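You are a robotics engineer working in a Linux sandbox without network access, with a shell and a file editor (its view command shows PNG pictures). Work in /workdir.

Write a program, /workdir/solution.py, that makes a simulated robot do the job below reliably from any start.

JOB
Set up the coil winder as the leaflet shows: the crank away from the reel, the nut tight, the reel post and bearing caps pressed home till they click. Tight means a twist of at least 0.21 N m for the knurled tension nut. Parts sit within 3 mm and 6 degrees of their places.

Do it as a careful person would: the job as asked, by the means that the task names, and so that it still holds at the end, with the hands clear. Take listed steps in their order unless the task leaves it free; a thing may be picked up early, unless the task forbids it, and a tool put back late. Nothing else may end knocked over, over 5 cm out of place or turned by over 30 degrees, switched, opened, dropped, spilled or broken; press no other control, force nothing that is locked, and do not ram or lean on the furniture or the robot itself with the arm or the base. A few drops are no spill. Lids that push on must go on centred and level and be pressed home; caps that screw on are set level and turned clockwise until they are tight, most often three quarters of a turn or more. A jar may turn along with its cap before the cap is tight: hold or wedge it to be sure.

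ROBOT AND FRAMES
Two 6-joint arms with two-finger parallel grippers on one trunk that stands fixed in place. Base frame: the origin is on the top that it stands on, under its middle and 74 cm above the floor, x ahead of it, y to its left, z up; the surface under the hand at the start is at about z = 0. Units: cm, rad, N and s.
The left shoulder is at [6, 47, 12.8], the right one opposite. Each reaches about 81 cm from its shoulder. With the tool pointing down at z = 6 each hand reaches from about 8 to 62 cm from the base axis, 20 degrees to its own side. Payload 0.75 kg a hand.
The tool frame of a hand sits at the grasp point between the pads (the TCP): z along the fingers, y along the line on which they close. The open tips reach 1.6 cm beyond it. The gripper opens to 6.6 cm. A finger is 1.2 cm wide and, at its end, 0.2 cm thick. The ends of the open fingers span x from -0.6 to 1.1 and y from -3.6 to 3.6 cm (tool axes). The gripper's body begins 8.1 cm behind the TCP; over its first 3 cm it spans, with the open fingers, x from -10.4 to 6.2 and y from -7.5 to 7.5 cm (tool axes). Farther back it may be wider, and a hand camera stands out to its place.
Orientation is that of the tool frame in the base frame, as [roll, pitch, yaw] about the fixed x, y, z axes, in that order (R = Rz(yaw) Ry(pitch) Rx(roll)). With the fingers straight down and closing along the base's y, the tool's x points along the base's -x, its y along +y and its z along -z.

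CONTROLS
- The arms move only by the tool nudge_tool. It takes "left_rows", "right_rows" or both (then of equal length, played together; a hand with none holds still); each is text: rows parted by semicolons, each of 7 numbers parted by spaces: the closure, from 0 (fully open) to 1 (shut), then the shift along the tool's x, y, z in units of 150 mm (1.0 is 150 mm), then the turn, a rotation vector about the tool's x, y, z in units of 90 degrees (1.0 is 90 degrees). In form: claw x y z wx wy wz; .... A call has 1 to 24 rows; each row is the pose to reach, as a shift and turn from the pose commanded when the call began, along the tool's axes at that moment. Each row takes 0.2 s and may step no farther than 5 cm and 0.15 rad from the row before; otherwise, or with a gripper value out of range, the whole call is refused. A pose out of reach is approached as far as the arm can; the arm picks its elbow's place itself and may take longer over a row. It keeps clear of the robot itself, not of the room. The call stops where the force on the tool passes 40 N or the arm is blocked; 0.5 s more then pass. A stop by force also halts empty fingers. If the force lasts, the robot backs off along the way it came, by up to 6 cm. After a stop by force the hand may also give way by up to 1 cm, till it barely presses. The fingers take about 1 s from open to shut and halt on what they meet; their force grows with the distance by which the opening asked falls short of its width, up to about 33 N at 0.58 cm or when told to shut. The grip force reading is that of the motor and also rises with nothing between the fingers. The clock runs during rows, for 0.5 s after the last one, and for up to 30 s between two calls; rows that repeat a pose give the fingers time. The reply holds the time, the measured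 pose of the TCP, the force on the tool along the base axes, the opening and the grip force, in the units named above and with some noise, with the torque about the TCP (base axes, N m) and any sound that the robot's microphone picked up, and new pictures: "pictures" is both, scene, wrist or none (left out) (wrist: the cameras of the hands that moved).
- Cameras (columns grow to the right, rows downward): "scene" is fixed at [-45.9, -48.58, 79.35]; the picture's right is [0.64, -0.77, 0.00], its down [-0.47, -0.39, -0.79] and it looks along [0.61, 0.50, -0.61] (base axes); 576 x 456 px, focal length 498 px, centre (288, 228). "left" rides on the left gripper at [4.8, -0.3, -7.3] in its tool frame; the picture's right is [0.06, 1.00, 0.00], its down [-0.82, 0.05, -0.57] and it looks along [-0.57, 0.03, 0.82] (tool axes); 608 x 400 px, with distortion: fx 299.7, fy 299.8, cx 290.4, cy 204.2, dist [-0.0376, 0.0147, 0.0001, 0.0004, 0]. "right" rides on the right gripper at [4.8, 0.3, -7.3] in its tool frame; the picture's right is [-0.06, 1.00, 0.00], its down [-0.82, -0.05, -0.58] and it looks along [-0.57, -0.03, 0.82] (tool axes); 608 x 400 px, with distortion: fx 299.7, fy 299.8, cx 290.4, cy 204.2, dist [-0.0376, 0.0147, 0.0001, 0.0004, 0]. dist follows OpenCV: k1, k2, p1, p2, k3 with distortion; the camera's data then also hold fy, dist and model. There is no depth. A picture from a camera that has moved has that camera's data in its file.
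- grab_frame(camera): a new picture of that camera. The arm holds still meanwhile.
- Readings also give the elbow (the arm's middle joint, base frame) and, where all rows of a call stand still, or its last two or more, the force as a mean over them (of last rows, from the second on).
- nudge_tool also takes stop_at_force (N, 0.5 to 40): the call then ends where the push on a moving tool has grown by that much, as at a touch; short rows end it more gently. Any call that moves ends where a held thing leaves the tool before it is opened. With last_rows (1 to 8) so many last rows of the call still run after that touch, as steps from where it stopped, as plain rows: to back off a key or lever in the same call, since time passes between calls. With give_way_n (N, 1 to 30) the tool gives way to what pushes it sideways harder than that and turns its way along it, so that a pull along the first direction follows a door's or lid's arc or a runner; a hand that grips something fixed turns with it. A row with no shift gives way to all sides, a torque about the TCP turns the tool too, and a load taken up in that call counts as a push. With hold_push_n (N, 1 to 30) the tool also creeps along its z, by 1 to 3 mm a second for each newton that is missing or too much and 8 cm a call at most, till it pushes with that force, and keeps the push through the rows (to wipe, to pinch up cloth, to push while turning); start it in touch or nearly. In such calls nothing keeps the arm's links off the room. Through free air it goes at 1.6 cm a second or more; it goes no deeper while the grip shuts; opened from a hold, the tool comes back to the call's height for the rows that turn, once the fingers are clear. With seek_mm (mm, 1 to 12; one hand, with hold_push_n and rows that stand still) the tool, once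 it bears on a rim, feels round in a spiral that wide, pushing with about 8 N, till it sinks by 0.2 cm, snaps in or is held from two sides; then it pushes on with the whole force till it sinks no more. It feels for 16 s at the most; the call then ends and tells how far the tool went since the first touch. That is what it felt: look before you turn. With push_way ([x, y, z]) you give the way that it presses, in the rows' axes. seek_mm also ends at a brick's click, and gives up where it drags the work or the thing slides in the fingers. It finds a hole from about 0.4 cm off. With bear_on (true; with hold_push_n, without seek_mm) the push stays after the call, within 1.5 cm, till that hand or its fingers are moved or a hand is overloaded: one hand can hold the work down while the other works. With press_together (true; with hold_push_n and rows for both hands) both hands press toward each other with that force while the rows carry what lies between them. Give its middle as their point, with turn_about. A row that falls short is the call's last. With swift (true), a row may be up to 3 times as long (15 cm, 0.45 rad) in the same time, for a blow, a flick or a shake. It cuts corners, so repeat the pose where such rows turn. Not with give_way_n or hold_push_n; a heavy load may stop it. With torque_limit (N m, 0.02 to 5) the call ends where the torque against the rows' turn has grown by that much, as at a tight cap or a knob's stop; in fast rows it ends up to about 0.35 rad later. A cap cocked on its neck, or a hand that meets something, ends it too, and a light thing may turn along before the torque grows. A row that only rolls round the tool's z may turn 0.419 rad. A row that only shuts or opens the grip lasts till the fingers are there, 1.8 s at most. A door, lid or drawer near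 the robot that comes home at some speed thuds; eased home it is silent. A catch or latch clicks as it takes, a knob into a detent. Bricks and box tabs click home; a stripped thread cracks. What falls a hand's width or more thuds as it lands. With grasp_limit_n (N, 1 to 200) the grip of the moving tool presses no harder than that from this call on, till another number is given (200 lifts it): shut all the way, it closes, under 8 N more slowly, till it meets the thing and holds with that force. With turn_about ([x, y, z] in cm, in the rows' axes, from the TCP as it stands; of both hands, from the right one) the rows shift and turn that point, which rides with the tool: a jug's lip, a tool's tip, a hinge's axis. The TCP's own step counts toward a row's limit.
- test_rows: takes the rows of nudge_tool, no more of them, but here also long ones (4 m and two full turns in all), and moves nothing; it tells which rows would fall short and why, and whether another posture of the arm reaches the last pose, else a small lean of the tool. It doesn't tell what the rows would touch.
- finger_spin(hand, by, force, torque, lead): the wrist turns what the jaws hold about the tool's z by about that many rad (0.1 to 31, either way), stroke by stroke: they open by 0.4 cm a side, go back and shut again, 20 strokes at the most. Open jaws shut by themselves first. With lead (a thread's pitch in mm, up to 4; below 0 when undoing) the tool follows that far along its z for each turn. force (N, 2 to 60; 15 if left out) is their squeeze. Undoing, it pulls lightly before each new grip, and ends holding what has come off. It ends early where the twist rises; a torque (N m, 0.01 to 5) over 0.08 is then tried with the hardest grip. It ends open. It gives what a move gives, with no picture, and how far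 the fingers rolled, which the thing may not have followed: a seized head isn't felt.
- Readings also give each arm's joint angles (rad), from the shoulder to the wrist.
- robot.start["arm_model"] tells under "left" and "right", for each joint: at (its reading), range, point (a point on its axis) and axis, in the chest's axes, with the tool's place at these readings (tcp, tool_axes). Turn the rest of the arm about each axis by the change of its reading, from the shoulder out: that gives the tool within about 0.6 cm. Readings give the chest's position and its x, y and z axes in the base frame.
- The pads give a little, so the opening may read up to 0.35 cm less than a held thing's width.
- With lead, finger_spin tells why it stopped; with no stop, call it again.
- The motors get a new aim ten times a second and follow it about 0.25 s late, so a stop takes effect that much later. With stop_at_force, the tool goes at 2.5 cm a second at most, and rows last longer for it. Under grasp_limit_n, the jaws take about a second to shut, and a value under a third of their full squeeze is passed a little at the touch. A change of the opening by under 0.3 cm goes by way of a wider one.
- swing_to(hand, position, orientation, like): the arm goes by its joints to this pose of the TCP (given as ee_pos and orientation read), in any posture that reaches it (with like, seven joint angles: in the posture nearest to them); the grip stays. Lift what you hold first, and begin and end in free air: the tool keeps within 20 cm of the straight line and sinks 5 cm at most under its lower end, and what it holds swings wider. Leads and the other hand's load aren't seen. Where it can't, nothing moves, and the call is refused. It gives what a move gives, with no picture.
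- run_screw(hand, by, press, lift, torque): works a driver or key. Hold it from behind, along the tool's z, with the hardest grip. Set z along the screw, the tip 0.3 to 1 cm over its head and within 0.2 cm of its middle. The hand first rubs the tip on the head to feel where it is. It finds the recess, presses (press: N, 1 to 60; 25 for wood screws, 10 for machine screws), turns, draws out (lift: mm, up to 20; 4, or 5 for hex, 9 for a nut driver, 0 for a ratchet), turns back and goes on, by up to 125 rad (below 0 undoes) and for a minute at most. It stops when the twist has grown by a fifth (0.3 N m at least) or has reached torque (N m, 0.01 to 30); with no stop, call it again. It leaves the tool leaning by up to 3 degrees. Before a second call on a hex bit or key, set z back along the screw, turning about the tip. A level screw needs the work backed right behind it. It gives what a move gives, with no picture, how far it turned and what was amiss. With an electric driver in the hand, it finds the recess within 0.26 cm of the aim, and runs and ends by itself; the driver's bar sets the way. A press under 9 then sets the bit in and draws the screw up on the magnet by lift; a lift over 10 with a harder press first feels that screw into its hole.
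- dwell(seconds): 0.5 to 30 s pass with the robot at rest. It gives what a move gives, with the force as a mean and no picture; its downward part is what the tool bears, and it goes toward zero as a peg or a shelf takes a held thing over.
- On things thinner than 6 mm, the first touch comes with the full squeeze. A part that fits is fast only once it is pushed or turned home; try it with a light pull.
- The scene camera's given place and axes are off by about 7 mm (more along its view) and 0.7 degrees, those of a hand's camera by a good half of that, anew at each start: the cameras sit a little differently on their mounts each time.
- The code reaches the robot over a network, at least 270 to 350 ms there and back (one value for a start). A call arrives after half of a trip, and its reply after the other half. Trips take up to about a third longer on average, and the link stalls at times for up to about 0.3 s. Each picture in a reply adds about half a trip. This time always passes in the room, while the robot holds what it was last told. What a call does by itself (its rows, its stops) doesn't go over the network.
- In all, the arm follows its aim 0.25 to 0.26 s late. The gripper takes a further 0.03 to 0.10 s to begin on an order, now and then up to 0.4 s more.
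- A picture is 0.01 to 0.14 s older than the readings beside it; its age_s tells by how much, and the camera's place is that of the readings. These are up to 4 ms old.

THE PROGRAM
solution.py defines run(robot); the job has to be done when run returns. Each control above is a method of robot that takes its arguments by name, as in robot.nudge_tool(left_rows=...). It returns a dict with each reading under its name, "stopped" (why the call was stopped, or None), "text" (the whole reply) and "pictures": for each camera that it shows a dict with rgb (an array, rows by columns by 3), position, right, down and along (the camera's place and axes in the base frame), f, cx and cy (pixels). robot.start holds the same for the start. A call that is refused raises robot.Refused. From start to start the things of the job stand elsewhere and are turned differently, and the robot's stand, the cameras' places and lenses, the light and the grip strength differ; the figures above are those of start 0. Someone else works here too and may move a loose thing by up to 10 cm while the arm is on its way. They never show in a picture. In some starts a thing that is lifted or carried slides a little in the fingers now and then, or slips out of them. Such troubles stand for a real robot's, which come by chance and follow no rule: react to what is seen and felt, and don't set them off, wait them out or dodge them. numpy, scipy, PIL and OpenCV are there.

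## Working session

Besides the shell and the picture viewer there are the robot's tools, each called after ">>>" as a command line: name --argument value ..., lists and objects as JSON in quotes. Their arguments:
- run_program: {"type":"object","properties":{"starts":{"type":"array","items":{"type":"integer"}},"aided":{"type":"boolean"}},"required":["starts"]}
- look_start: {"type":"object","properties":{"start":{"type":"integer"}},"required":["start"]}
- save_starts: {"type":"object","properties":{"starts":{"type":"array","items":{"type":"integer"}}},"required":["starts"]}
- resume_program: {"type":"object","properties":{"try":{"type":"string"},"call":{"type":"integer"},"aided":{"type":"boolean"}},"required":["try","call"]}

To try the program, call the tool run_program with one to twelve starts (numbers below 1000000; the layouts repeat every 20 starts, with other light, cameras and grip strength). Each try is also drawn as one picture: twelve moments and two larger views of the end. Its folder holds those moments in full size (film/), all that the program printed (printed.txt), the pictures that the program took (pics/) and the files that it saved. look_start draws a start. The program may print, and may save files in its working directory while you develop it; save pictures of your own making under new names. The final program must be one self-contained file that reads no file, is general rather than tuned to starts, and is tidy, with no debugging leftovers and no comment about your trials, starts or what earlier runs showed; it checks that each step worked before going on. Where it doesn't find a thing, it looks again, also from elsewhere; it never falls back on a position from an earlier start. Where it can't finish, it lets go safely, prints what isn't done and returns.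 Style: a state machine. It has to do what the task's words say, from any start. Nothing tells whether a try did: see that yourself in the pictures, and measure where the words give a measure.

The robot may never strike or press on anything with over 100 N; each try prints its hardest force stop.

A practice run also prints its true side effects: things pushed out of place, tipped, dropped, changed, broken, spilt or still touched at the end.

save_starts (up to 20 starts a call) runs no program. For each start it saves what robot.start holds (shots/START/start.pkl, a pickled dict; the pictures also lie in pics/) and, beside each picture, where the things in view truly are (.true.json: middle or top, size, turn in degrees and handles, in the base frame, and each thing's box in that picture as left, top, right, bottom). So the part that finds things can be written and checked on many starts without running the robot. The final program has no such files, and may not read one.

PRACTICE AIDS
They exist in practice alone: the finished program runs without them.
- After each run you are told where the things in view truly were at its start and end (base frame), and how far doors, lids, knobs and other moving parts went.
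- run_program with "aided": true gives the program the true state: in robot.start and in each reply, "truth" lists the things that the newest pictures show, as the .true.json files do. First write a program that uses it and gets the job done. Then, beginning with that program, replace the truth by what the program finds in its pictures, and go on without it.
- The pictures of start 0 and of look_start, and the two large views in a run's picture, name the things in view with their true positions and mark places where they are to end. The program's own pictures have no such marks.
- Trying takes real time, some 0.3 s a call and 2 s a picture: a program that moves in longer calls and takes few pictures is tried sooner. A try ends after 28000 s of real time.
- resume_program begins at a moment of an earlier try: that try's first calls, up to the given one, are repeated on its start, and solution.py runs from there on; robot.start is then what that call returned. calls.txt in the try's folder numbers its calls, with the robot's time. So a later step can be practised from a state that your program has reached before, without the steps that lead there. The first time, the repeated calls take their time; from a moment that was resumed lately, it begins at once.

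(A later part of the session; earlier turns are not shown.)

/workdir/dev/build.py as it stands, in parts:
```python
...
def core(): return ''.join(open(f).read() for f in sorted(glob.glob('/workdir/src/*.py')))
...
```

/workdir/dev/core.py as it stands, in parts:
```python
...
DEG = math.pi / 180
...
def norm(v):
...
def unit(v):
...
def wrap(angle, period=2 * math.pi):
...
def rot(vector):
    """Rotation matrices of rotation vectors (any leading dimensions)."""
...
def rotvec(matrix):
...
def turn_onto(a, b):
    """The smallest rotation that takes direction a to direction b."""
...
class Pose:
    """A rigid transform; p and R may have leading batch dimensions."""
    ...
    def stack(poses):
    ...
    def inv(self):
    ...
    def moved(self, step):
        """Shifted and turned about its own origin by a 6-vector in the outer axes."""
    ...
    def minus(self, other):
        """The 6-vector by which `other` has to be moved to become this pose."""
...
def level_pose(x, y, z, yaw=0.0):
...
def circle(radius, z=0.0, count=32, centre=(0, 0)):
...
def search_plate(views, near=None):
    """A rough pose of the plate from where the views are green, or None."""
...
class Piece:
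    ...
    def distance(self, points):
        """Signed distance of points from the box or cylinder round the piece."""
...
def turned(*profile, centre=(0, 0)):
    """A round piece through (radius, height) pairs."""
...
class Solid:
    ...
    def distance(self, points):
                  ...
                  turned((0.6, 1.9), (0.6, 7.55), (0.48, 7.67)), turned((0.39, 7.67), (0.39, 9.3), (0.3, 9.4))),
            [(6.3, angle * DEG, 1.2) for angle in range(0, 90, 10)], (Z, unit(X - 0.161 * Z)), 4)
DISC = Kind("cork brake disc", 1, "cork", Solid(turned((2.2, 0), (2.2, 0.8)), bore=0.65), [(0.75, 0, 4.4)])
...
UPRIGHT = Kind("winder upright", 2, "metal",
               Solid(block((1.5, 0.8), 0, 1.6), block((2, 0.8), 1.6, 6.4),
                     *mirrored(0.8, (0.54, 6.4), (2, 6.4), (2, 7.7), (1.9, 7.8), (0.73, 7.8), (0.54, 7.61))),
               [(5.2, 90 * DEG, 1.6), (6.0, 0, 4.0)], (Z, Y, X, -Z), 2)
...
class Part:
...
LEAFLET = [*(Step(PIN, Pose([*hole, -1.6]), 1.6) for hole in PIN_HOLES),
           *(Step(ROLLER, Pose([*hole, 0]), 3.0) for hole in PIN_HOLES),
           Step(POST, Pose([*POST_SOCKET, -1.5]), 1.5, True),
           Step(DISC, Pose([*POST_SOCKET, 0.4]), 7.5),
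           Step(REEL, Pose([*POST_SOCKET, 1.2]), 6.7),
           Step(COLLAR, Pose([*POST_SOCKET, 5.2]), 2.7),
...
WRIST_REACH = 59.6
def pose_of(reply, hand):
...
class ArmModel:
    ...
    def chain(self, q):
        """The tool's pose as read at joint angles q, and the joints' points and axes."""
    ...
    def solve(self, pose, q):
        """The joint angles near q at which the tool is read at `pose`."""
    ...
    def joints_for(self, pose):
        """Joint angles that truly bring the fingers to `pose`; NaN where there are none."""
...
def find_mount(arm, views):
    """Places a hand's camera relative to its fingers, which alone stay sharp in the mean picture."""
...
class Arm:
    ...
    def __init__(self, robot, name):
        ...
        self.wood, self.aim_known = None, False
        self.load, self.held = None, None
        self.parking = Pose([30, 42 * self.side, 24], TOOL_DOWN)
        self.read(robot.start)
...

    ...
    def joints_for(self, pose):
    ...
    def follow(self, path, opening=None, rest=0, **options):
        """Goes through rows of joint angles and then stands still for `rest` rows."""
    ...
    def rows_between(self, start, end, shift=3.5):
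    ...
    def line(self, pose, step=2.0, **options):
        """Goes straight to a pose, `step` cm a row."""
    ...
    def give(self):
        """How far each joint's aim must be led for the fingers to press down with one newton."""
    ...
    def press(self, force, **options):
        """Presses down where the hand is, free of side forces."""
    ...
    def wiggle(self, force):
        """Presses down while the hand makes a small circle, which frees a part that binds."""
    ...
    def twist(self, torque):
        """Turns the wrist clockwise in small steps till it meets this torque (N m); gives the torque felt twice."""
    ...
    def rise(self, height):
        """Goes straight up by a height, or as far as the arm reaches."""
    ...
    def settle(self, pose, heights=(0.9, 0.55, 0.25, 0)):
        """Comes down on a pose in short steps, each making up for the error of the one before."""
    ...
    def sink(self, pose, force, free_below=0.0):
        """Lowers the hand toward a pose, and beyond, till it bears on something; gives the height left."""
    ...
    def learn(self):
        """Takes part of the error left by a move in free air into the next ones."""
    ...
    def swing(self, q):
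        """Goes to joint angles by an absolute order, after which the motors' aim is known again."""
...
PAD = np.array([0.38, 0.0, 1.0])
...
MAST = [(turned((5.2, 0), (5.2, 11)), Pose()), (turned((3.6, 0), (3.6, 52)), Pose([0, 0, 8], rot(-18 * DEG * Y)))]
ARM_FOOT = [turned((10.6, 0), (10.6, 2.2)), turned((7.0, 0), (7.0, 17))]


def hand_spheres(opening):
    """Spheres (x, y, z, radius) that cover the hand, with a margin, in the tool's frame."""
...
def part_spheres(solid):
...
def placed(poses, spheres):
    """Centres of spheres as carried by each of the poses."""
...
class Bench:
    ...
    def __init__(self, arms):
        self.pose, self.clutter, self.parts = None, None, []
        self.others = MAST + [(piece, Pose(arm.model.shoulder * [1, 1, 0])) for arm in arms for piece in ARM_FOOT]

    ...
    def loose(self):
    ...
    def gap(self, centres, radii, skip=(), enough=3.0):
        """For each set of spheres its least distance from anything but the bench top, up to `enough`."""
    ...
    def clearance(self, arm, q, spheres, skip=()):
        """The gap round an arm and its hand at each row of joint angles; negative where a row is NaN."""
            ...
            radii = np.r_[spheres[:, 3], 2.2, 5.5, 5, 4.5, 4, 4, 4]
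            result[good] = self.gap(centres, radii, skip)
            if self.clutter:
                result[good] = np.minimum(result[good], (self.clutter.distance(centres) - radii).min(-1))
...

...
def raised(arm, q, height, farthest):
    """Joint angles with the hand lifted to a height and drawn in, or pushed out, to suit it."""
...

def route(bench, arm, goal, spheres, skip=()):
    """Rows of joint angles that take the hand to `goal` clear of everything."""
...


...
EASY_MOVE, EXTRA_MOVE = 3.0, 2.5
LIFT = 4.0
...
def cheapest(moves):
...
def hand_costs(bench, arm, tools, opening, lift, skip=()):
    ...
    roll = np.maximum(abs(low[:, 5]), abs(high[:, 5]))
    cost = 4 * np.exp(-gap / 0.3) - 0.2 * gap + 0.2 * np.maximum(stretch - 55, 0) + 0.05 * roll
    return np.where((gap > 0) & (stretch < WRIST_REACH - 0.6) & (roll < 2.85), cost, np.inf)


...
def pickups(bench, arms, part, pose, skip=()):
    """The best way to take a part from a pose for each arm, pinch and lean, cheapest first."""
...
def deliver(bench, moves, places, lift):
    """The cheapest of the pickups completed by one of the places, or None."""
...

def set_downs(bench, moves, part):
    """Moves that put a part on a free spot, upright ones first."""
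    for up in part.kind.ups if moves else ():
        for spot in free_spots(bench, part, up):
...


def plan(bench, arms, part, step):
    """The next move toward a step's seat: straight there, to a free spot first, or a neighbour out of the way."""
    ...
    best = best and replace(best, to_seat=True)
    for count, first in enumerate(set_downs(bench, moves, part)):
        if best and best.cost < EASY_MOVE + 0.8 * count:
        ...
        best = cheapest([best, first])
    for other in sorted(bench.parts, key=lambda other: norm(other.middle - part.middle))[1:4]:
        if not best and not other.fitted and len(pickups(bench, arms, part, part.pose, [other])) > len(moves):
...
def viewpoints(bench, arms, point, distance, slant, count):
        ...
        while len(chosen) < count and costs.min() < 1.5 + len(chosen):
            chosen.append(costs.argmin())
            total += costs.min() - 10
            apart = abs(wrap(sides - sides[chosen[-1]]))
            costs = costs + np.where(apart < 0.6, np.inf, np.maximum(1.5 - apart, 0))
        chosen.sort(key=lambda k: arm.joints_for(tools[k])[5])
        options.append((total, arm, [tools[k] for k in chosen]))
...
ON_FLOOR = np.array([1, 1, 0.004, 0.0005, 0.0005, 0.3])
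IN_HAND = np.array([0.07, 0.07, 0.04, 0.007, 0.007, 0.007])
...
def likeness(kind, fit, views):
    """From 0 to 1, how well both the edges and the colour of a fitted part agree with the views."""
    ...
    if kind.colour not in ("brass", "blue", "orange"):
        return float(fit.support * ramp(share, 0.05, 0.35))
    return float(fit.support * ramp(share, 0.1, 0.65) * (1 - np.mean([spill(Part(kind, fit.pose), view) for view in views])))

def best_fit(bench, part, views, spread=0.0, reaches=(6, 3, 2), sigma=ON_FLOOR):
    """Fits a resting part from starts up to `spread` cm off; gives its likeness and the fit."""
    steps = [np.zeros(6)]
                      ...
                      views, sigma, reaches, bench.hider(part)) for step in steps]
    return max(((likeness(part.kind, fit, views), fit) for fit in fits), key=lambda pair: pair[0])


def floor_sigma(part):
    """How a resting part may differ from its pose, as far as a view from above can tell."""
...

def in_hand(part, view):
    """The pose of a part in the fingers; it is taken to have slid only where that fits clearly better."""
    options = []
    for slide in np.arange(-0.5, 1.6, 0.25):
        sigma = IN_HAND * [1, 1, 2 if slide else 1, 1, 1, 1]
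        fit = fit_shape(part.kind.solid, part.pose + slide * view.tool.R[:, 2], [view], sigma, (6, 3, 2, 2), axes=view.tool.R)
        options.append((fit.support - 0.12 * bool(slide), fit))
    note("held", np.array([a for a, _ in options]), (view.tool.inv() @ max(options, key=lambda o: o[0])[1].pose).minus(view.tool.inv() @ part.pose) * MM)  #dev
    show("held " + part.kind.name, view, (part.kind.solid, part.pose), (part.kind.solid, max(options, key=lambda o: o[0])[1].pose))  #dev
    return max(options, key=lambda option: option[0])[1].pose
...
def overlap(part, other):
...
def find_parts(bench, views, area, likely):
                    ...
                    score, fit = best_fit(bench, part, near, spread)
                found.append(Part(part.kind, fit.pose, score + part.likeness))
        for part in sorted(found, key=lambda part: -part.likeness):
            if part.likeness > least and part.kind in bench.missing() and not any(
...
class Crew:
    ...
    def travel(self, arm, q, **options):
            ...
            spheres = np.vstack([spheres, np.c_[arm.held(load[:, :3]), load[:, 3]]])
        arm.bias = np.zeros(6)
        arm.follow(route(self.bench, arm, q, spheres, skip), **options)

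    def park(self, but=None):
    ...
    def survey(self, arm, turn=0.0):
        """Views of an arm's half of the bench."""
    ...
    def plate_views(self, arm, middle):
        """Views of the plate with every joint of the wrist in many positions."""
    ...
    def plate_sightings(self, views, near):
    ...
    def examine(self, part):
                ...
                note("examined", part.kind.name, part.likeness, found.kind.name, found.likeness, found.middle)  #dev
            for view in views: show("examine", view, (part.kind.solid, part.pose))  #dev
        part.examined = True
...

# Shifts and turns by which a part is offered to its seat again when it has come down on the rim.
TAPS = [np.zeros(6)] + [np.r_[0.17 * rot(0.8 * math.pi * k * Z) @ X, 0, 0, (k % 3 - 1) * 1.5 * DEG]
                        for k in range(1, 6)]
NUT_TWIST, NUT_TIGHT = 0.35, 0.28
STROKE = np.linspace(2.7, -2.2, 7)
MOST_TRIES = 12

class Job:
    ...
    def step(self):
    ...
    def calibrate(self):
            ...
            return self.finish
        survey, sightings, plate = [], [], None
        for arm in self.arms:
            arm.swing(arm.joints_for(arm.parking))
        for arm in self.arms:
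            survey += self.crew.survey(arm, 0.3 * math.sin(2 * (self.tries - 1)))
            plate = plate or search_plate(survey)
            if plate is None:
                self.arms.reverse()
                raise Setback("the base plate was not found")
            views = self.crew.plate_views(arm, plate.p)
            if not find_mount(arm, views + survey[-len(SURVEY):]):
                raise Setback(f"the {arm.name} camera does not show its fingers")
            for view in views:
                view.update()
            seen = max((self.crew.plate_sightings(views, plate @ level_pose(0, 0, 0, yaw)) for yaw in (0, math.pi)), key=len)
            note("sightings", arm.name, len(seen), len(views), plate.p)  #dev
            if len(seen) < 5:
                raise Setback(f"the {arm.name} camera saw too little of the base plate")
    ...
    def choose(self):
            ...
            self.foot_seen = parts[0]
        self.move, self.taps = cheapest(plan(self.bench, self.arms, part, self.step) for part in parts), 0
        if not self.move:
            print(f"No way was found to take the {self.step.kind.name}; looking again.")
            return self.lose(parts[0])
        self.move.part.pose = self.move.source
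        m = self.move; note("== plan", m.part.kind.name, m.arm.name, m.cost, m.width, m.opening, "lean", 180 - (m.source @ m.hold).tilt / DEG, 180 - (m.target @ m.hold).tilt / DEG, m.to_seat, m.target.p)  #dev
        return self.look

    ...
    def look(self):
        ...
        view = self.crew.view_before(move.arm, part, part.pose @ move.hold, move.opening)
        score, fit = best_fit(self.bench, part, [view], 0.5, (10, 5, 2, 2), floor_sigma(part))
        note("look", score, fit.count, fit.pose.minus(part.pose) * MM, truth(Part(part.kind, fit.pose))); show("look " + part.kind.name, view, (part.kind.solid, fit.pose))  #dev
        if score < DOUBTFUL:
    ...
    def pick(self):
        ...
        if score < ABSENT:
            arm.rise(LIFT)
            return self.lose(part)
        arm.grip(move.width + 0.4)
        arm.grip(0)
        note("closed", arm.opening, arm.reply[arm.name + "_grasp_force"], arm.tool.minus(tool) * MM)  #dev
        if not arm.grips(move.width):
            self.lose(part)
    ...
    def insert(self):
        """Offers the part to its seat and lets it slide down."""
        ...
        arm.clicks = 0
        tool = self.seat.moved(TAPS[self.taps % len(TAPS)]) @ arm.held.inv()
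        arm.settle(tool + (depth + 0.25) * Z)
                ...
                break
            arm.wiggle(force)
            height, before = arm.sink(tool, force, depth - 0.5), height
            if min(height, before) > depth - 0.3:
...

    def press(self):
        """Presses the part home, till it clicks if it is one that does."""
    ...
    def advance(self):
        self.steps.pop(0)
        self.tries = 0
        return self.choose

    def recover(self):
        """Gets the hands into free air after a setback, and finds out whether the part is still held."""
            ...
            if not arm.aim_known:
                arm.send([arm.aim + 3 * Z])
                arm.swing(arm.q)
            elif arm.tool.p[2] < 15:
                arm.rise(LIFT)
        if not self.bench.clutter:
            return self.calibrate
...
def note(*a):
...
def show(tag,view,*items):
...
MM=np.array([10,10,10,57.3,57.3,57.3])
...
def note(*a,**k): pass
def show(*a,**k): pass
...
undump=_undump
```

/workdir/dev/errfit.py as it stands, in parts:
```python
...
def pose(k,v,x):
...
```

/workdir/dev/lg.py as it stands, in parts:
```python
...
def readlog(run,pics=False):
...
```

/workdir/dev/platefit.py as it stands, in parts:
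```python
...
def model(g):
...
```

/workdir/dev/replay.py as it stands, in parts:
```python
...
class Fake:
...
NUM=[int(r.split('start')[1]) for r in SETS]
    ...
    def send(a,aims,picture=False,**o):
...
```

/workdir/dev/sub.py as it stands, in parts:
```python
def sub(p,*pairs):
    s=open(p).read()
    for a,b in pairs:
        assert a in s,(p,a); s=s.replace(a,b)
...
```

```bash
cd /workdir && cat > /tmp/t.py <<'E'
from lg import *
j=core.undump(sorted(glob.glob('/workdir/runs/019_start13/ck/*insert.pkl'))[-1],None); a=j.move.arm; m=a.model
print(m.limits.round(2).T, m.home, m.axes.round(2), m.points.round(1))
tool=j.seat@a.held.inv()
for h in (3.4,2.75,2.4,2.1,1.85,1,0,-0.8): 
    t=tool+h*Z; print(h,m.joints_for(t), norm(t.p-20*t.R[:,2]-m.shoulder))
t=j.move.target@j.move.hold; print(m.joints_for(t),norm(t.p-20*t.R[:,2]-m.shoulder), m.errors[:6]/DEG)
print(m.chain(np.zeros(6))[0].p, m.chain(np.zeros(6))[0].R.round(3), m.chain(np.zeros(6))[1], m.chain(np.zeros(6))[2].round(3))
L=readlog('019_start1'); print([r['text'][:400] for n,k,r in L if 'out of reach' in r.get('text','')][0])
E
cp /tmp/t.py dev/t.py; ./py dev/t.py; grep -h "plate \[" runs/019_start{7,3,5,2,1,19}/notes.txt | cut -c1-60
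```

```text
[[-3.05 -1.82  0.03 -3.05 -1.83 -3.05]
 [ 3.05  1.22  3.11  3.05  2.2   3.05]] [ 0.052 -0.073  1.539 -0.002  1.691  0.051] [[ 0.    0.   -1.  ]
 [ 0.05  1.    0.  ]
 [ 0.05  1.    0.  ]
 [-0.99  0.05 -0.1 ]
 [ 0.05  1.    0.  ]
 [ 0.02 -0.    1.  ]] [[ 6.  47.   8. ]
 [ 6.  47.  12.8]
 [ 9.8 46.8 43.2]
 [29.6 45.8 45.2]
 [39.6 45.3 46.3]
 [39.4 45.3 35.8]]
3.4 [ 1.397  0.697  1.281 -1.025  1.387 -1.236] 51.98879332507926
2.75 [ 1.397  0.707  1.286 -1.028  1.378 -1.223] 51.90111558536886
2.4 [ 1.397  0.712  1.289 -1.03   1.374 -1.216] 51.857217849615125
2.1 [ 1.397  0.717  1.291 -1.031  1.37  -1.21 ] 51.82144311589395
1.85 [ 1.397  0.721  1.293 -1.033  1.367 -1.205] 51.79293937922419
1 [ 1.397  0.734  1.299 -1.037  1.356 -1.188] 51.70495159546068
0 [ 1.397  0.751  1.304 -1.042  1.345 -1.169] 51.619167284968555
-0.8 [ 1.397  0.765  1.307 -1.047  1.335 -1.154] 51.56440206729131
[ 1.404  0.763  1.308 -1.065  1.348 -1.144] 51.557038148670415 [-0.122  0.1   -0.054  2.23  -3.594 -0.462]
[11.952 46.999 92.792] [[ 1.     0.001 -0.001]
 [-0.001  1.    -0.   ]
 [ 0.001  0.     1.   ]] [[ 6.    47.     8.01 ]
 [ 6.    47.    12.81 ]
 [11.953 47.005 42.817]
 [11.953 46.995 62.822]
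 [11.953 47.    72.82 ]
 [11.96  46.998 83.291]] [[ 0.  0. -1.]
 [-0.  1.  0.]
 [-0.  1.  0.]
 [ 0. -0. -1.]
 [ 0.  1.  0.]
 [ 0.  0. -1.]]
t: 950.5
left_ee_pos: [30.17, 42.24, 23.81]
left_orientation: [3.129, 0.005, -3.133]
left_force: [0.9, -0.1, 0.0]
left_moment: [0.01, 0.0, 0.0]
left_width: 6.59
left_grasp_force: 0.1
left_joint angles: [0.206, -0.374, 0.0, 1.915, -0.014, 1.599, 0.213]
left_elbow: [0.49, 48.19, 42.7]
right_ee_pos: [22.73, -43.78, 5.17]
right_orientation: [3.109, -0.024, 2.091]
right_force: [1.5, 0.4, 5.5]
right_mom
43 118s plate [26.69 -1.87  2.4 ] 0.43 [0.17 0.16 0.17 0.07 
43 118s plate [27.19 -1.75  2.4 ] 0.32 [0.11 0.12 0.15 0.06 
43 119s plate [26.9  -1.73  2.4 ] 0.55 [0.15 0.14 0.17 0.07 
43 117s plate [27.   8.   2.4] -0.35 [0.18 0.14 0.2  0.09 0.
43 120s plate [26.57 -2.1   2.4 ] 0.05 [0.17 0.13 0.18 0.07 
43 115s plate [22.62 -2.38  2.4 ] -0.86 [0.13 0.14 0.17 0.05
```

```bash
cd /workdir && cat > dev/t.py <<'E'
from lg import *
import traceback
fs=sorted(glob.glob('/workdir/runs/019_start13/ck/*insert.pkl')); print([os.path.basename(f) for f in fs])
j=core.undump(fs[-1],None); a=j.move.arm; m=a.model
try: j.insert()
except Exception: traceback.print_exc()
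L=readlog('019_start1'); print([r['text'][-400:] for n,k,r in L if 'out of reach' in r.get('text','')][0])
E
./py dev/t.py 2>&1 | tail -40;  ./n 019_start13 85 120
```

```text
Traceback (most recent call last):
  File "/workdir/dev/t.py", line 5, in <module>
    try: j.insert()
         ~~~~~~~~^^
  File "/workdir/dev/core.py", line 1737, in insert
    arm.settle(tool + (depth + 0.25) * Z)
    ~~~~~~~~~~^^^^^^^^^^^^^^^^^^^^^^^^^^^
  File "/workdir/dev/core.py", line 864, in settle
    self.line(pose + height * Z)
    ~~~~~~~~~^^^^^^^^^^^^^^^^^^^
  File "/workdir/dev/core.py", line 825, in line
    self.follow(self.joints_for(start.moved(np.linspace(0, way, count + 1)[1:])), **options)
                ~~~~~~~~~~~~~~~^^^^^^^^^^^^^^^^^^^^^^^^^^^^^^^^^^^^^^^^^^^^^^^^^
  File "/workdir/dev/core.py", line 778, in joints_for
    raise Setback(f"a pose is out of the {self.name} arm's reach")
core.Setback: a pose is out of the left arm's reach
['0063_insert.pkl', '0095_insert.pkl', '0104_insert.pkl', '0114_insert.pkl', '0116_insert.pkl', '0118_insert.pkl', '0120_insert.pkl', '0122_insert.pkl', '0124_insert.pkl', '0126_insert.pkl', '0128_insert.pkl', '0130_insert.pkl', '0132_insert.pkl', '0134_insert.pkl', '0136_insert.pkl']
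_joint angles: [0.148, -0.461, 0.0, 2.642, 0.044, 0.939, 1.173]
right_elbow: [-1.97, -48.02, 42.13]
right hand out of reach, approached as far as the arm can: row 1 (row 1: the arm would meet the robot's body; short by 1.0 cm and 0.0 rad)
right joints allow a turn about the tool's z of: [0.0, -2.094]
chest position: [0.0, -0.0, 12.81]
chest axes: [[1.0, 0.0, 0.0], [0.0, 1.0, 0.0], [0.0, 0.0, 1.0]]
90 247s between 0.75 44 [-0.47 -0. -0. -0. 0. 0.09] T[-6.01 5.41 -0.02] y-86.0 t90
92 250s closed 1.07 31.80 [-0.13 -1.03 0.21 -0.27 -0.15 -0.28]
95 260s expected T[-8.13 3.87 -5.51] y87.0 t179 lean 54.42 [0.8 0.13 -0.58] 1.07
95 260s held [0.74 0.74 0.21 0.13 0.11 0.14 0.09 0.13 0.01] [-1.73 0.58 -3.72 -0.07 0.16 -0.1]
95 260s plate 1.00 26 [-0.68 -0.56 -0. -0. 0. 0.02]
99 264s settled [0.37 -1.1 3.94 -0.33 -0.3 -0.27]
100 265s sunk 2.24 [0.3 -1.35 22.38 -0.29 -0.63 -0.31] [-1.8, -0.6, 10.0] 0
108 276s settled [0.64 -0.99 3.63 0.06 -0.63 -0.53]
109 277s sunk 2.22 [0.73 -0.97 22.23 -0.27 -0.73 -0.41] [-1.0, -1.7, 9.2] 0
114 285s SETBACK insert a pose is out of the left arm's reach
116 289s expected T[-4.45 5.76 -6.76] y88.0 t179 lean 54.35 [0.8 0.13 -0.58] 1.07
116 289s held [0.36 0.3 0.56 0.81 0.88 0.2 0.26 0.22 -0.02] [-1.73 -0.52 4.35 0. 0.7 0.01]
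116 289s plate 1.00 26 [-0.47 -0.12 0. -0. -0. -0.01]
116 289s SETBACK insert a pose is out of the left arm's reach
118 292s expected T[-5.95 4.33 -2.16] y88.0 t179 lean 53.68 [0.8 0.13 -0.59] 1.07
118 292s held [0.29 0.88 1. 0.88 0.84 0.21 0.12 0.21 0.09] [0.05 -0. 0.1 0.01 0.16 0.01]
118 292s plate 1.00 26 [-0.6 0. 0. 0. -0. -0.01]
118 292s SETBACK insert a pose is out of the left arm's reach
120 296s expected T[-5.99 4.91 -2.13] y88.0 t178 lean 53.56 [0.79 0.13 -0.59] 1.07
120 296s held [0.23 0.88 1. 0.88 0.83 0.2 0.09 0.14 0.14] [0.01 -0.01 0.03 0.01 0.04 0.01]
120 296s plate 1.00 26 [-0.35 -0.29 0. -0. -0. 0.01]
120 296s SETBACK insert a pose is out of the left arm's reach
```

```bash
cd /workdir && cat > dev/t.py <<'E'
from lg import *
fs=sorted(glob.glob('/workdir/runs/019_start13/ck/*insert.pkl'))
j=core.undump(fs[-1],None); a=j.move.arm; m=a.model
tool=j.seat.moved(TAPS[j.taps%6])@a.held.inv(); print(j.taps,a.goal,a.q, m.tool(a.goal).p, tool.p)
for h in (3.4,2.75,2.4,2.1,1.85,1,0,-0.8): 
    t=tool+h*Z; print(h,m.joints_for(t), m.solve(t,a.q))
E
./py dev/t.py 2>&1 | tail -40
```

```text
2 [ 1.395  0.698  1.279 -1.025  1.386 -1.237] [ 1.396  0.696  1.279 -1.017  1.386 -1.235] [30.993 -1.03   8.331] [30.963 -1.21   4.932]
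3.4 [nan nan nan nan nan nan] [ 1.395  0.722  1.235 -0.972  1.359 -1.25 ]
2.75 [nan nan nan nan nan nan] [ 1.395  0.731  1.24  -0.975  1.35  -1.237]
2.4 [nan nan nan nan nan nan] [ 1.395  0.736  1.243 -0.976  1.346 -1.23 ]
2.1 [nan nan nan nan nan nan] [ 1.395  0.741  1.245 -0.977  1.342 -1.224]
1.85 [nan nan nan nan nan nan] [ 1.395  0.745  1.247 -0.978  1.339 -1.22 ]
1 [nan nan nan nan nan nan] [ 1.395  0.758  1.253 -0.982  1.328 -1.203]
0 [nan nan nan nan nan nan] [ 1.395  0.775  1.258 -0.987  1.316 -1.185]
-0.8 [nan nan nan nan nan nan] [ 1.395  0.788  1.262 -0.991  1.307 -1.17 ]
```

```bash
cd /workdir && cp -r src /tmp/src_bak1 && cat > /tmp/e.py <<'E'
import sys; sys.path.insert(0,'dev')
from sub import *
C('e_model','        yaw = np.arctan2(-pose.R[:, 1, 0]','        q = np.full(near.shape','''        hand = rot(-(shoulder + elbow)[:, None] * Y) @ rot(-azimuth[:, None] * Z) @ pose.R
        seed = np.c_[-azimuth, shoulder, elbow, -np.arctan2(hand[:, 1, 2], hand[:, 0, 2]),
                     np.arccos(np.clip(hand[:, 2, 2], -1, 1)), -np.arctan2(hand[:, 2, 1], -hand[:, 2, 0])]
''')
S('e_model','''        within = ((q > self.limits[:, 0] + 0.05) & (q < self.limits[:, 1] - 0.05)).all(-1) & (q[..., 4] > 0.25)
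''','''        within = ((q > self.limits[:, 0] + 0.05) & (q < self.limits[:, 1] - 0.05)).all(-1)
        within &= (q[..., 4] > 0.12) & (abs(q[..., 3]) < 2)
''')
S('f_arm','''            if self.reply["stopped"]:
                self.goal, self.aim, self.aim_known = self.q, pose_of(self.reply, self.name), False
                raise Setback(f"the {self.name} arm stopped: {self.reply['stopped']}")
''','''            if self.reply["stopped"] or "out of reach" in self.reply["text"]:
                self.goal, self.aim, self.aim_known = self.q, pose_of(self.reply, self.name), False
                raise Setback(f"the {self.name} arm stopped: {self.reply['stopped'] or 'out of reach'}")
''')
C('f_arm','    def wiggle(','    def twist(','''    def wiggle(self, force, size):
        """Presses down while the hand makes a small circle and turns to and fro, which frees a part that binds."""
        steps = np.zeros((17, 6))
        steps[:8, :3] = circle(size, count=8)
        steps[8:, 5] = 0.35 * size * np.sin(np.linspace(0, 2 * math.pi, 9))
        poses = (self.tool @ Pose(PAD)).moved(steps) @ Pose(-PAD)
        self.follow(self.joints_for(poses) + force * self.give())
        self.press(force)

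''')
C('f_arm','    def sink(','    def learn(','''    def sink(self, pose, force, free_below=0.0):
        """Lowers the hand toward a pose, and beyond, till it bears on something; gives the height left."""
        sag = max(force * self.give() @ (self.give() * self.STIFFNESS), 0.3)
        height = self.tool.p[2] - pose.p[2]
        while True:
            aim = height - (0.85 if 1 < height < free_below else min(1.3 * sag, sag + 0.3))
            self.line(pose + aim * Z, step=0.4)
            height, before = self.tool.p[2] - pose.p[2], height
            if before - height < 0.07 or height < -0.8:
                return height

''')
S('f_arm','''class Setback(Exception):
    """A step did not go as it should."""
''','''PAD = np.array([0.38, 0.0, 1.0])


class Setback(Exception):
    """A step did not go as it should."""
''')
S('g_bench','PAD = np.array([0.38, 0.0, 1.0])\n','')
E
python3 /tmp/e.py; cat dev/selffit.py | head -40
```

```text
from lg import *
from scipy.optimize import least_squares
D=np.load('dev/sweep2.npy'); hit=D[:,7]==1
A=rot(D[:,1:2]*Z); P=Pose(apply(A,np.c_[D[:,6],0*D[:,6],D[:,2]]),A@rot(D[:,3:4]*Z)@rot(D[:,4:5]*Y)@TOOL_DOWN); half=3.3*(1-D[:,5])
mode=sys.argv[1]
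def body(c,x):
    if mode=='cyl':
        q=np.stack([norm(c[...,:2])-x[0],c[...,2]-x[1]],-1); return norm(np.maximum(q,0))+np.minimum(q.max(-1),0)-x[2]
    if mode=='box':
        q=np.stack([c[...,0]-x[0],abs(c[...,1])-x[3],c[...,2]-x[1]],-1); return norm(np.maximum(q,0))+np.minimum(q.max(-1),0)-x[2]
    return np.minimum(norm(c-x[1]*Z)-x[0]-x[2],norm(c-x[4]*Z)-x[3])
def gaps(x):
    h=x[5:].reshape(-1,4); f=(np.arange(len(h))<3)*1.; f=np.r_[f,-f]; h=np.vstack([h,h*[1,-1,1,1]]); c=placed(P,h)+P.R[:,None,:,1]*(half[:,None]*f)[...,None]
    return body(c,x)-h[:,3]
def res(x):
    g=gaps(x).min(1); return np.r_[np.where(hit,g,np.minimum(g,0)),0.1*(x-x0)]
rng=np.random.default_rng(0)
x0=np.r_[5,3,5,5,10,np.ravel([[0.4,0.2,0.5,1],[0,0.6,-2.5,2],[-.3,1,-6,3],[0,4,-9.5,4],[0,2,-16,4],[5,0.5,-8,2.5],[-8,0.5,-12,3]])]
for k in range(5):
    r=least_squares(res,x0+.6*rng.normal(size=len(x0))*(k>0),loss='soft_l1',f_scale=.3,max_nfev=70); e=res(r.x)[:len(D)]; print(mode,round(r.cost),r.x[:5].round(1),r.x[5:].reshape(-1,4).round(1).tolist(),np.percentile(e[hit],[0,1,10,90,99,100]).round(1),e[~hit].min().round(1),np.bincount(gaps(r.x).argmin(1)%7))
```

```bash
cd /workdir && cat > /tmp/e.py <<'E'
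import sys; sys.path.insert(0,'dev')
from sub import *
# guard
S('g_bench','''ARM_FOOT = [turned((10.6, 0), (10.6, 2.2)), turned((7.0, 0), (7.0, 17))]
''','''ARM_FOOT = [turned((10.6, 0), (10.6, 2.2)), turned((7.0, 0), (7.0, 17))]
# The room round a shoulder that the robot itself keeps the hand out of.
GUARDED = turned((9.4, -13), (9.4, -5.4))
''')
S('g_bench','''            result[good] = self.gap(centres, radii, skip)
''','''            guard = GUARDED.distance(placed(model.chain(q[good])[0], spheres) - model.shoulder) - spheres[:, 3]
            result[good] = np.minimum(self.gap(centres, radii, skip), (0.4 * guard + 0.1 * guard * abs(guard)).min(-1))
''')
C('g_bench','def route(',None,'''def route(bench, arm, start, goal, spheres, skip=()):
    """Rows of joint angles that take the hand from `start` to `goal` clear of everything; none if there is no way."""
    ends, best = np.array([start, goal]), (-1.0, [])
    room = bench.clearance(arm, ends, spheres, skip)
    above = arm.model.joints_for(arm.model.tool(ends) + 6 * Z)
    above = np.where(np.isnan(above), ends, above)
    detours = [[]] + [[first, raised(arm, first, *over), raised(arm, last, *over), last] for first, last in (ends, above)
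                      for over in ((13, 60), (18, 60), (24, 60), (24, 40), (30, 32))]
    for detour in detours:
        legs = [(a, b) for a, b in itertools.pairwise([start, *detour, goal]) if b is goal or (a != b).any()]
        fine = np.vstack([arm.rows_between(a, b, 1.5) for a, b in legs])
        along = np.cumsum(norm(np.diff(fine, axis=0, prepend=[start]) * [40, 40, 30, 20, 20, 4]))
        wanted = np.minimum(1.5, np.minimum(room[0] + 0.15 * along, room[1] + 0.15 * (along[-1] - along)) - 0.2)
        spare = (bench.clearance(arm, fine, spheres, skip) - wanted).min()
        if spare > best[0]:
            best = spare, [row for a, b in legs for row in arm.rows_between(a, b)]
        if spare >= 0:
            break
    return best[1]
''')
S('j_crew','''        arm.bias = np.zeros(6)
        arm.follow(route(self.bench, arm, q, spheres, skip), **options)
''','''        for stops in ([arm.goal, q], [arm.goal, arm.joints_for(arm.parking), q]):
            legs = [route(self.bench, arm, *ends, spheres, skip) for ends in itertools.pairwise(stops)]
            if all(legs):
                arm.bias = np.zeros(6)
                return arm.follow(np.vstack(legs), **options)
        raise Setback(f"the {arm.name} arm has no clear way")
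''')
S('h_plan','''    cost = 4 * np.exp(-gap / 0.3) - 0.2 * gap + 0.2 * np.maximum(stretch - 55, 0) + 0.05 * roll
    return np.where((gap > 0) & (stretch < WRIST_REACH - 0.6) & (roll < 2.85), cost, np.inf)
''','''    bend = np.minimum(low[:, 4], high[:, 4])
    cost = 4 * np.exp(-gap / 0.3) - 0.2 * gap + 0.2 * np.maximum(stretch - 55, 0)
    cost += 0.05 * roll + 3 * np.maximum(0.7 - bend, 0) + np.maximum(abs(low[:, 3]) - 1, 0)
    for tried in arm.tried:
        cost += (norm(tools.p - tried.p) < 1.5) & (norm(rotvec(tools.R @ tried.R.T)) < 15 * DEG)
    possible = (gap > 0) & (stretch < WRIST_REACH - 0.9) & (roll < 2.85) & (bend > 0.45) & (abs(low[:, 3]) < 1.7)
    return np.where(possible, cost, np.inf)
''')
S('h_plan','''            chosen.append(costs.argmin())
            total += costs.min() - 10
            apart = abs(wrap(sides - sides[chosen[-1]]))
            costs = costs + np.where(apart < 0.6, np.inf, np.maximum(1.5 - apart, 0))
''','''            k = costs.argmin()
            if route(bench, arm, *arm.joints_for(Pose.stack([arm.parking, tools[k]])), hand_spheres(FULL_OPENING)):
                chosen.append(k)
                total += costs[k] - 10
                apart = abs(wrap(sides - sides[k]))
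                costs = costs + np.where(apart < 0.6, np.inf, np.maximum(1.5 - apart, 0))
            costs[k] = np.inf
''')
S('f_arm','''        self.load, self.held = None, None
''','''        self.load, self.held, self.tried = None, None, []
''')
S('d2_parts','''            [(6.3, angle * DEG, 1.2) for angle in range(0, 90, 10)], (Z, unit(X - 0.161 * Z)), 4)''',
'''            [(height, angle * DEG, 1.2) for height in (6.3, 3.8) for angle in range(0, 90, 10)],
            (Z, unit(X - 0.161 * Z)), 4)''')
# finder
S('i_find','''        return float(fit.support * ramp(share, 0.05, 0.35))''','''        return float(fit.support * ramp(share, 0.03, 0.3))''')
S('i_find','''def best_fit(bench, part, views, spread=0.0, reaches=(6, 3, 2), sigma=ON_FLOOR):
    """Fits a resting part from starts up to `spread` cm off; gives its likeness and the fit."""''','''def best_fit(bench, part, views, spread=0.0, reaches=(6, 3, 2), sigma=ON_FLOOR, toll=0.0):
    """Fits a resting part from starts up to `spread` cm off, at a toll for each cm; gives its likeness and the fit."""''')
S('i_find','''    return max(((likeness(part.kind, fit, views), fit) for fit in fits), key=lambda pair: pair[0])''','''    return max(((likeness(part.kind, fit, views), fit) for fit in fits),
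               key=lambda pair: pair[0] - toll * norm(pair[1].pose.p - part.pose.p))''')
C('i_find','def in_hand(','    note("held"','''def in_hand(part, view):
    """The pose of a part in the fingers; it is taken to have slid only where that fits clearly better."""
    options = []
    for slide, way in itertools.product(np.arange(-0.75, 1.6, 0.25), (view.tool.R[:, 2], -Z)):
        sigma = IN_HAND * [1, 1, 2 if slide else 1, 1, 1, 1]
        axes = turn_onto(view.tool.R[:, 2], way) @ view.tool.R
        fit = fit_shape(part.kind.solid, part.pose + slide * way, [view], sigma, (6, 3, 2, 2), axes=axes)
        options.append((fit.support - 0.12 * bool(slide), fit))
''')
S('i_find','''                found.append(Part(part.kind, fit.pose, score + part.likeness))
''','''                doubts = sum(overlap(phantom, Part(part.kind, fit.pose)) for phantom in bench.phantoms)
                found.append(Part(part.kind, fit.pose, score + part.likeness - 0.07 * doubts))
''')
S('g_bench','''        self.pose, self.clutter, self.parts = None, None, []''','''        self.pose, self.clutter, self.parts, self.phantoms = None, None, [], []''')
S('j_crew','''            for view in views: show("examine"''','''            if not any(overlap(part, other) for other in self.bench.parts):
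                self.bench.phantoms.append(part)
            for view in views: show("examine"''')
# job
C('k_job','# Shifts and turns by','NUT_TWIST,','''# Shifts by which a part is offered to its seat again when it has come down on the rim.
TAPS = [radius * rot(2.4 * k * Z) @ X for k, radius in enumerate((0, 0.12, 0, 0.15, 0.15, 0.2, 0.2))]
''')
S('k_job','MOST_TRIES = 12','MOST_TRIES = 20')
C('k_job','        survey, sightings, plate = [], [], None','            note("sightings"','''        survey, sightings, plate = [], [], None
        for arm in self.arms:
            arm.swing(arm.joints_for(arm.parking))
        for arm in self.arms:
            wide = self.crew.survey(arm, 0.3 * math.sin(2 * (self.tries - 1)))
            plate = plate or search_plate(wide)
            if plate is None:
                self.arms.reverse()
                raise Setback("the base plate was not found")
            views = self.crew.plate_views(arm, plate.p)
            if not find_mount(arm, views + wide):
                raise Setback(f"the {arm.name} camera does not show its fingers")
            survey += wide + views
            for view in views:
                view.update()
            seen = max((self.crew.plate_sightings(views, plate @ level_pose(0, 0, 0, yaw)) for yaw in (0, math.pi)), key=len)
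''')
S('k_job','''        self.move, self.taps = cheapest(plan(self.bench, self.arms, part, self.step) for part in parts), 0
        if not self.move:
            print(f"No way was found to take the {self.step.kind.name}; looking again.")
''','''        self.move = cheapest(plan(self.bench, self.arms, part, self.step) for part in parts)
        if not self.move:
            print(f"No way was found to take the {self.step.kind.name}; looking again.")
            self.bench.phantoms.append(parts[0])
''')
S('k_job','''        self.move.part.pose = self.move.source
''','''        self.move.part.pose = self.move.source
        self.move.arm.tried.append(self.move.source @ self.move.hold)
''')
S('k_job','(10, 5, 2, 2), floor_sigma(part))\n        note("look"','(10, 5, 2, 2), floor_sigma(part), 0.2)\n        note("look"')
C('k_job','        tool = self.seat.moved(TAPS','    def press(self)','''        tool = self.seat @ arm.held.inv() + TAPS[self.taps % len(TAPS)]
        arm.tried.append(tool)
        arm.settle(tool + (depth + 0.25) * Z)
        note("settled", arm.tool.minus(tool + (depth + 0.25) * Z) * MM)  #dev
        height = arm.sink(tool, 3, depth - 0.5)
        for force in (3, 5, 7, 9):
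            note("sunk", height, arm.tool.minus(tool) * MM, arm.reply[arm.name + "_force"], arm.clicks)  #dev
            if height < 0.25 or arm.clicks > 0 or (force > 5 and height > depth - 0.08):
                break
            arm.wiggle(force, 0.08 + 0.012 * force)
            tool = tool.moved(arm.tool.minus(tool) * [1, 1, 0, 0, 0, 1])
            height = arm.sink(tool, force, depth - 0.5)
        if height < min(0.9, depth - 0.45) or arm.clicks > 0:
            return self.press
        self.taps += 1
        arm.press(0)
        arm.rise(max(depth + 1.5 - height, 1))
        if self.taps % 2 == 0:
            self.give_up_seat()
            raise Setback(f"the {self.step.kind.name} did not go into its seat")
        return self.carry

    def give_up_seat(self):
        """Sends the part in the hand to a free spot, from where it can be taken afresh."""
        move = replace(self.move, to_seat=False)
        self.move = next(set_downs(self.bench, [move], move.part), replace(move, target=move.source))

''')
S('k_job','            arm.wiggle(force)\n        note("pressed"','            arm.wiggle(force, 0.08)\n        note("pressed"')
S('k_job','''        self.steps.pop(0)
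        self.tries = 0
''','''        self.steps.pop(0)
        self.tries = self.taps = 0
        for arm in self.arms:
            arm.tried = []
''')
S('k_job','''                arm.send([arm.aim + 3 * Z])
                arm.swing(arm.q)
            elif arm.tool.p[2] < 15:
                arm.rise(LIFT)
''','''                arm.rise(LIFT)
                self.crew.travel(arm, arm.joints_for(arm.parking))
                arm.swing(arm.goal)
            elif arm.tool.p[2] < 15:
                arm.rise(LIFT)
''')
E
python3 /tmp/e.py && python3 dev/build.py && cat > dev/tplan.py <<'E'
from replay import *
a=sys.argv[1:]
for s in NUM[int(a[0][1:])::2] if a[0][0]=='h' else map(int,a):
    c=core.undump(f'/tmp/A{s}.pkl',None); b=c.bench; arms=c.arms; o=''; b.phantoms=[]
    for x in arms: x.tried=[]; x.goal=x.joints_for(x.parking)
    for st in LEAFLET:
        for i in range(6):
            t=time.time(); m=cheapest(plan(b,arms,p,st) for p in b.parts if p.kind is st.kind and not p.fitted)
            if not m: o+=f' {st.kind.name[-4:]} NONE;'; break
            x=m.arm; sp=hand_spheres(m.opening); q1=x.joints_for(m.source@m.hold+LIFT*Z); q2=x.joints_for(m.target@m.hold+(st.depth+1.8 if m.to_seat else LIFT-.5)*Z)
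            ld=part_spheres(m.part.kind.solid); sp2=np.vstack([hand_spheres(m.width),np.c_[m.hold.inv()(ld[:,:3]),ld[:,3]]])
            r=''.join('' if route(b,x,u,v,w,k) else f'!R{n}' for n,(u,v,w,k) in enumerate([(x.goal,q1,sp,()),(q1,q2,sp2,[m.part]),(q2,x.goal,sp,[m.part])]))
            if m.cost>2 or not m.to_seat or r: o+=f" {m.part.kind.name[-4:]} {m.arm.name[0]} {m.cost:.1f} {180-(m.source@m.hold).tilt/DEG:.0f}/{180-(m.target@m.hold).tilt/DEG:.0f}{r}"+(f' ({time.time()-t:.0f}s)' if time.time()-t>8 else '')+(';' if m.to_seat else f' ->{m.target.p.round().astype(int)[:2]} t{m.target.tilt/DEG:.0f}')
            m.part.pose=m.target
            if m.to_seat: m.part.fitted=True; break
    print(s,o,flush=True)
E
(timeout 560 ./py dev/tplan.py h0 >/tmp/o0 2>&1 &); timeout 560 ./py dev/tplan.py h1 >/tmp/o1 2>&1; cat /tmp/o0 /tmp/o1
```

```text
0  ller r 2.3 0/0; llar l 4.1 20/20;  cap l 4.5 0/0 ->[17 15] t0
2  ller l 2.1 0/0; ller r 3.0 10/10; ight l 39.3 0/0 (14s) ->[ 8 18] t90 ight l 39.3 0/0 (24s) ->[ 8 18] t90 ight l 39.3 0/0 (23s) ->[ 8 18] t90 ight l 39.3 0/0 (24s) ->[ 8 18] t90 ight l 39.3 0/0 (24s) ->[ 8 18] t90 ight l 39.3 0/0 (23s) ->[ 8 18] t90  cap l 2.8 0/0 ->[12  0] t0
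5  ller r 2.0 0/0;
10  ller r 2.1 0/0; llar l 3.7 10/10; ight l 3.7 45/45 ->[12  0] t0
17  ller r 2.1 0/0; ller r 2.3 0/0; ight r 50.0 10/10 ->[14 -9] t0 post r 5.1 1/1 (14s) ->[ 15 -29] t99 post l 3.1 44/55; disc l 3.6 45/45 (8s);
44  llar l 2.0 0/0;
1   cap r 2.1 0/0 ->[12 -8] t0
3  llar l 2.1 0/0;  cap r 2.9 0/0 ->[12  0] t0
7  ller r 2.0 0/0; llar l 2.1 0/0;
13   pin l 5.1 35/55; ller r 3.0 0/0 ->[14  0] t0 ight l 3.7 0/0 ->[11  1] t90
19  llar l 3.8 10/10;  cap r 3.0 10/10;
46  ller r 2.1 0/0 (11s); ller r 4.6 35/35 (11s);
49   pin l 2.9 20/20; ller r 3.4 0/0 (11s) ->[14  8] t0 ller r 3.1 10/10; llar l 2.8 0/0;
52  ller r 3.1 10/10; llar l 2.2 0/0;
55  ller r 2.1 0/0; llar l 2.4 0/0;
58 
53   pin l 5.1 35/55; ller r 3.0 0/0 ->[14  0] t0 ight l 3.7 0/0 ->[11  1] t90
```

```bash
cd /workdir && sleep 100; cat /tmp/o0 | tail -5; ./n 019_start2 460 540 | grep plan; cat > dev/t.py <<'E'
from replay import *
c=core.undump('/tmp/A2.pkl',None); b=c.bench; arms=c.arms; b.phantoms=[]
for x in arms: x.tried=[]
for st in LEAFLET[:9]:
    p=[p for p in b.loose() if p.kind is st.kind][0]; p.pose=b.pose@st.seat; p.fitted=True
for p in b.loose(): print(p.kind.name,p.middle,p.pose.tilt/DEG,p.pose.R[:,2],p.pose.R[2])
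for p in [p for p in b.loose() if p.kind is UPRIGHT]:
    mv=pickups(b,arms,p,p.pose)
    print([(m.arm.name[0],m.width,round(m.cost,1),round(180-(m.source@m.hold).tilt/DEG),round(180-m.hold.tilt/DEG)) for m in mv])
    for st in LEAFLET[9:11]:
        m=deliver(b,mv,[b.pose@st.seat],3.6); print(m and m.cost)
    print([(m.target.p.round(),round(m.target.tilt/DEG),round(m.cost,1)) for m in set_downs(b,mv,p)][:10])
E
./py dev/t.py
```

```text
44  llar l 2.0 0/0;
48  ller r 2.3 0/0; llar l 2.6 0/0;
51  ller r 2.4 0/0;
54  ller r 3.8 10/10; llar l 2.2 0/0;
56 
463 944s == plan winder upright left -1.17 4.00 5.60 lean 0.01 0.00 True [23.61 9.02 0.8]
491 994s == plan winder upright left 3.83 4.00 5.60 lean 0.02 0.00 False [8.66 0.68 0.8]
511 1029s == plan winder upright right 2.26 4.00 5.60 lean 35.00 55.00 True [23.54 -2.38 0.8]
538 1080s == plan crank mandrel right -0.60 2.00 3.60 lean 0.01 0.00 True [23.57 3.32 7.7]
bearing cap [ 40.069 -28.783   0.903] 0.007775503582841369 [-0.  0.  1.] [-0. -0.  1.]
winder upright [28.332 55.634  3.899] 0.013766647028726329 [-0. -0.  1.] [ 0. -0.  1.]
crank mandrel [ 32.859 -18.201   2.999] 90.00221426324707 [-0.007 -1.    -0.   ] [ 0.  1. -0.]
bearing cap [37.215  6.518  0.908] 0.011602732105566867 [-0.  0.  1.] [ 0. -0.  1.]
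winder upright [44.198 38.21   0.796] 90.01979301057183 [ 0.831 -0.556 -0.   ] [ 0.  1. -0.]
[('l', 4.0, np.float64(-0.6), 0, 0), ('l', 1.6, np.float64(-0.5), 0, 0), ('l', 4.0, np.float64(-0.3), 10, 10), ('l', 4.0, np.float64(-0.3), 10, 10), ('l', 1.6, np.float64(-0.3), 10, 10), ('l', 1.6, np.float64(-0.3), 10, 10), ('l', 4.0, np.float64(-0.1), 20, 20), ('l', 1.6, np.float64(-0.0), 20, 20), ('l', 1.6, np.float64(0.0), 20, 20), ('l', 4.0, np.float64(0.0), 20, 20), ('l', 4.0, np.float64(0.3), 35, 35), ('l', 1.6, np.float64(0.4), 35, 35), ('l', 1.6, np.float64(0.4), 35, 35), ('l', 4.0, np.float64(0.7), 45, 45), ('l', 1.6, np.float64(0.7), 45, 45), ('l', 1.6, np.float64(0.8), 45, 45), ('l', 1.6, np.float64(1.0), 55, 55), ('l', 4.0, np.float64(1.1), 55, 55)]
-1.170237130809734
-0.9946687695015811
[(array([12.,  0.,  0.]), 0, np.float64(-1.1)), (array([12.,  8.,  0.]), 0, np.float64(-1.2)), (array([12., -8.,  0.]), 0, np.float64(-0.7)), (array([24.,  3.,  2.]), 0, np.float64(-1.2)), (array([ 18., -14.,   0.]), 0, np.float64(0.4)), (array([29., -3.,  2.]), 0, np.float64(-0.5)), (array([12., 15.,  0.]), 0, np.float64(-1.2)), (array([9., 1., 2.]), 90, np.float64(2.0)), (array([10., -3.,  2.]), 90, np.float64(1.8)), (array([11., -3.,  2.]), 90, np.float64(2.0))]
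[('l', 4.0, np.float64(-0.5), 0, 90), ('l', 4.0, np.float64(-0.4), 0, 90), ('l', 4.0, np.float64(-0.2), 10, 80), ('l', 4.0, np.float64(-0.2), 10, 100), ('l', 4.0, np.float64(0.0), 10, 100), ('l', 4.0, np.float64(0.6), 20, 110), ('l', 4.0, np.float64(0.8), 20, 110), ('l', 4.0, np.float64(1.5), 10, 80)]
None
None
[(array([10.,  3.,  1.]), 90, np.float64(-0.8)), (array([9., 1., 1.]), 90, np.float64(-0.9)), (array([ 9., -2.,  1.]), 90, np.float64(-0.7)), (array([15., -3.,  1.]), 90, np.float64(1.1)), (array([16., -2.,  1.]), 90, np.float64(0.3)), (array([16.,  2.,  1.]), 90, np.float64(0.3)), (array([10., -4.,  1.]), 90, np.float64(-0.5)), (array([ 7., -8.,  1.]), 90, np.float64(-0.8)), (array([ 8., -9.,  1.]), 90, np.float64(-0.6)), (array([ 12., -11.,   1.]), 90, np.float64(0.1))]
```

```bash
cd /workdir && cat > /tmp/e.py <<'E'
import sys; sys.path.insert(0,'dev')
from sub import *
S('h_plan','3 * np.maximum(0.7 - bend, 0)','2 * np.maximum(0.6 - bend, 0)')
S('h_plan','(bend > 0.45)','(bend > 0.3)')
C('h_plan','    for count, first in enumerate(set_downs','    for other in sorted','''    roundabout = []
    for count, first in enumerate(set_downs(bench, moves, part)):
        if best and best.cost < EASY_MOVE + 0.8 * count:
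            break
        second = deliver(bench, pickups(bench, arms, part, first.target), seat, lift)
        roundabout.append(first)
        best = cheapest([best, second and replace(first, cost=first.cost + EXTRA_MOVE + second.cost)])
    for first in sorted(roundabout, key=lambda move: move.cost + 5 * move.target.tilt):
        if not best and next(set_downs(bench, pickups(bench, arms, part, first.target), part, 1), None):
            best = replace(first, cost=30)
''')
S('h_plan','''def set_downs(bench, moves, part):
    """Moves that put a part on a free spot, upright ones first."""
    for up in part.kind.ups if moves else ():''','''def set_downs(bench, moves, part, ways=None):
    """Moves that put a part on a free spot, in so many of its ways to rest, upright first."""
    for up in part.kind.ups[:ways] if moves else ():''')
E
python3 /tmp/e.py && python3 dev/build.py dev "STOP=lambda j,s:_R[0].last['t']>2200" && (timeout 560 ./py dev/tplan.py 2 42 >/tmp/o0 2>&1 &)
```

```text
(no output)
```

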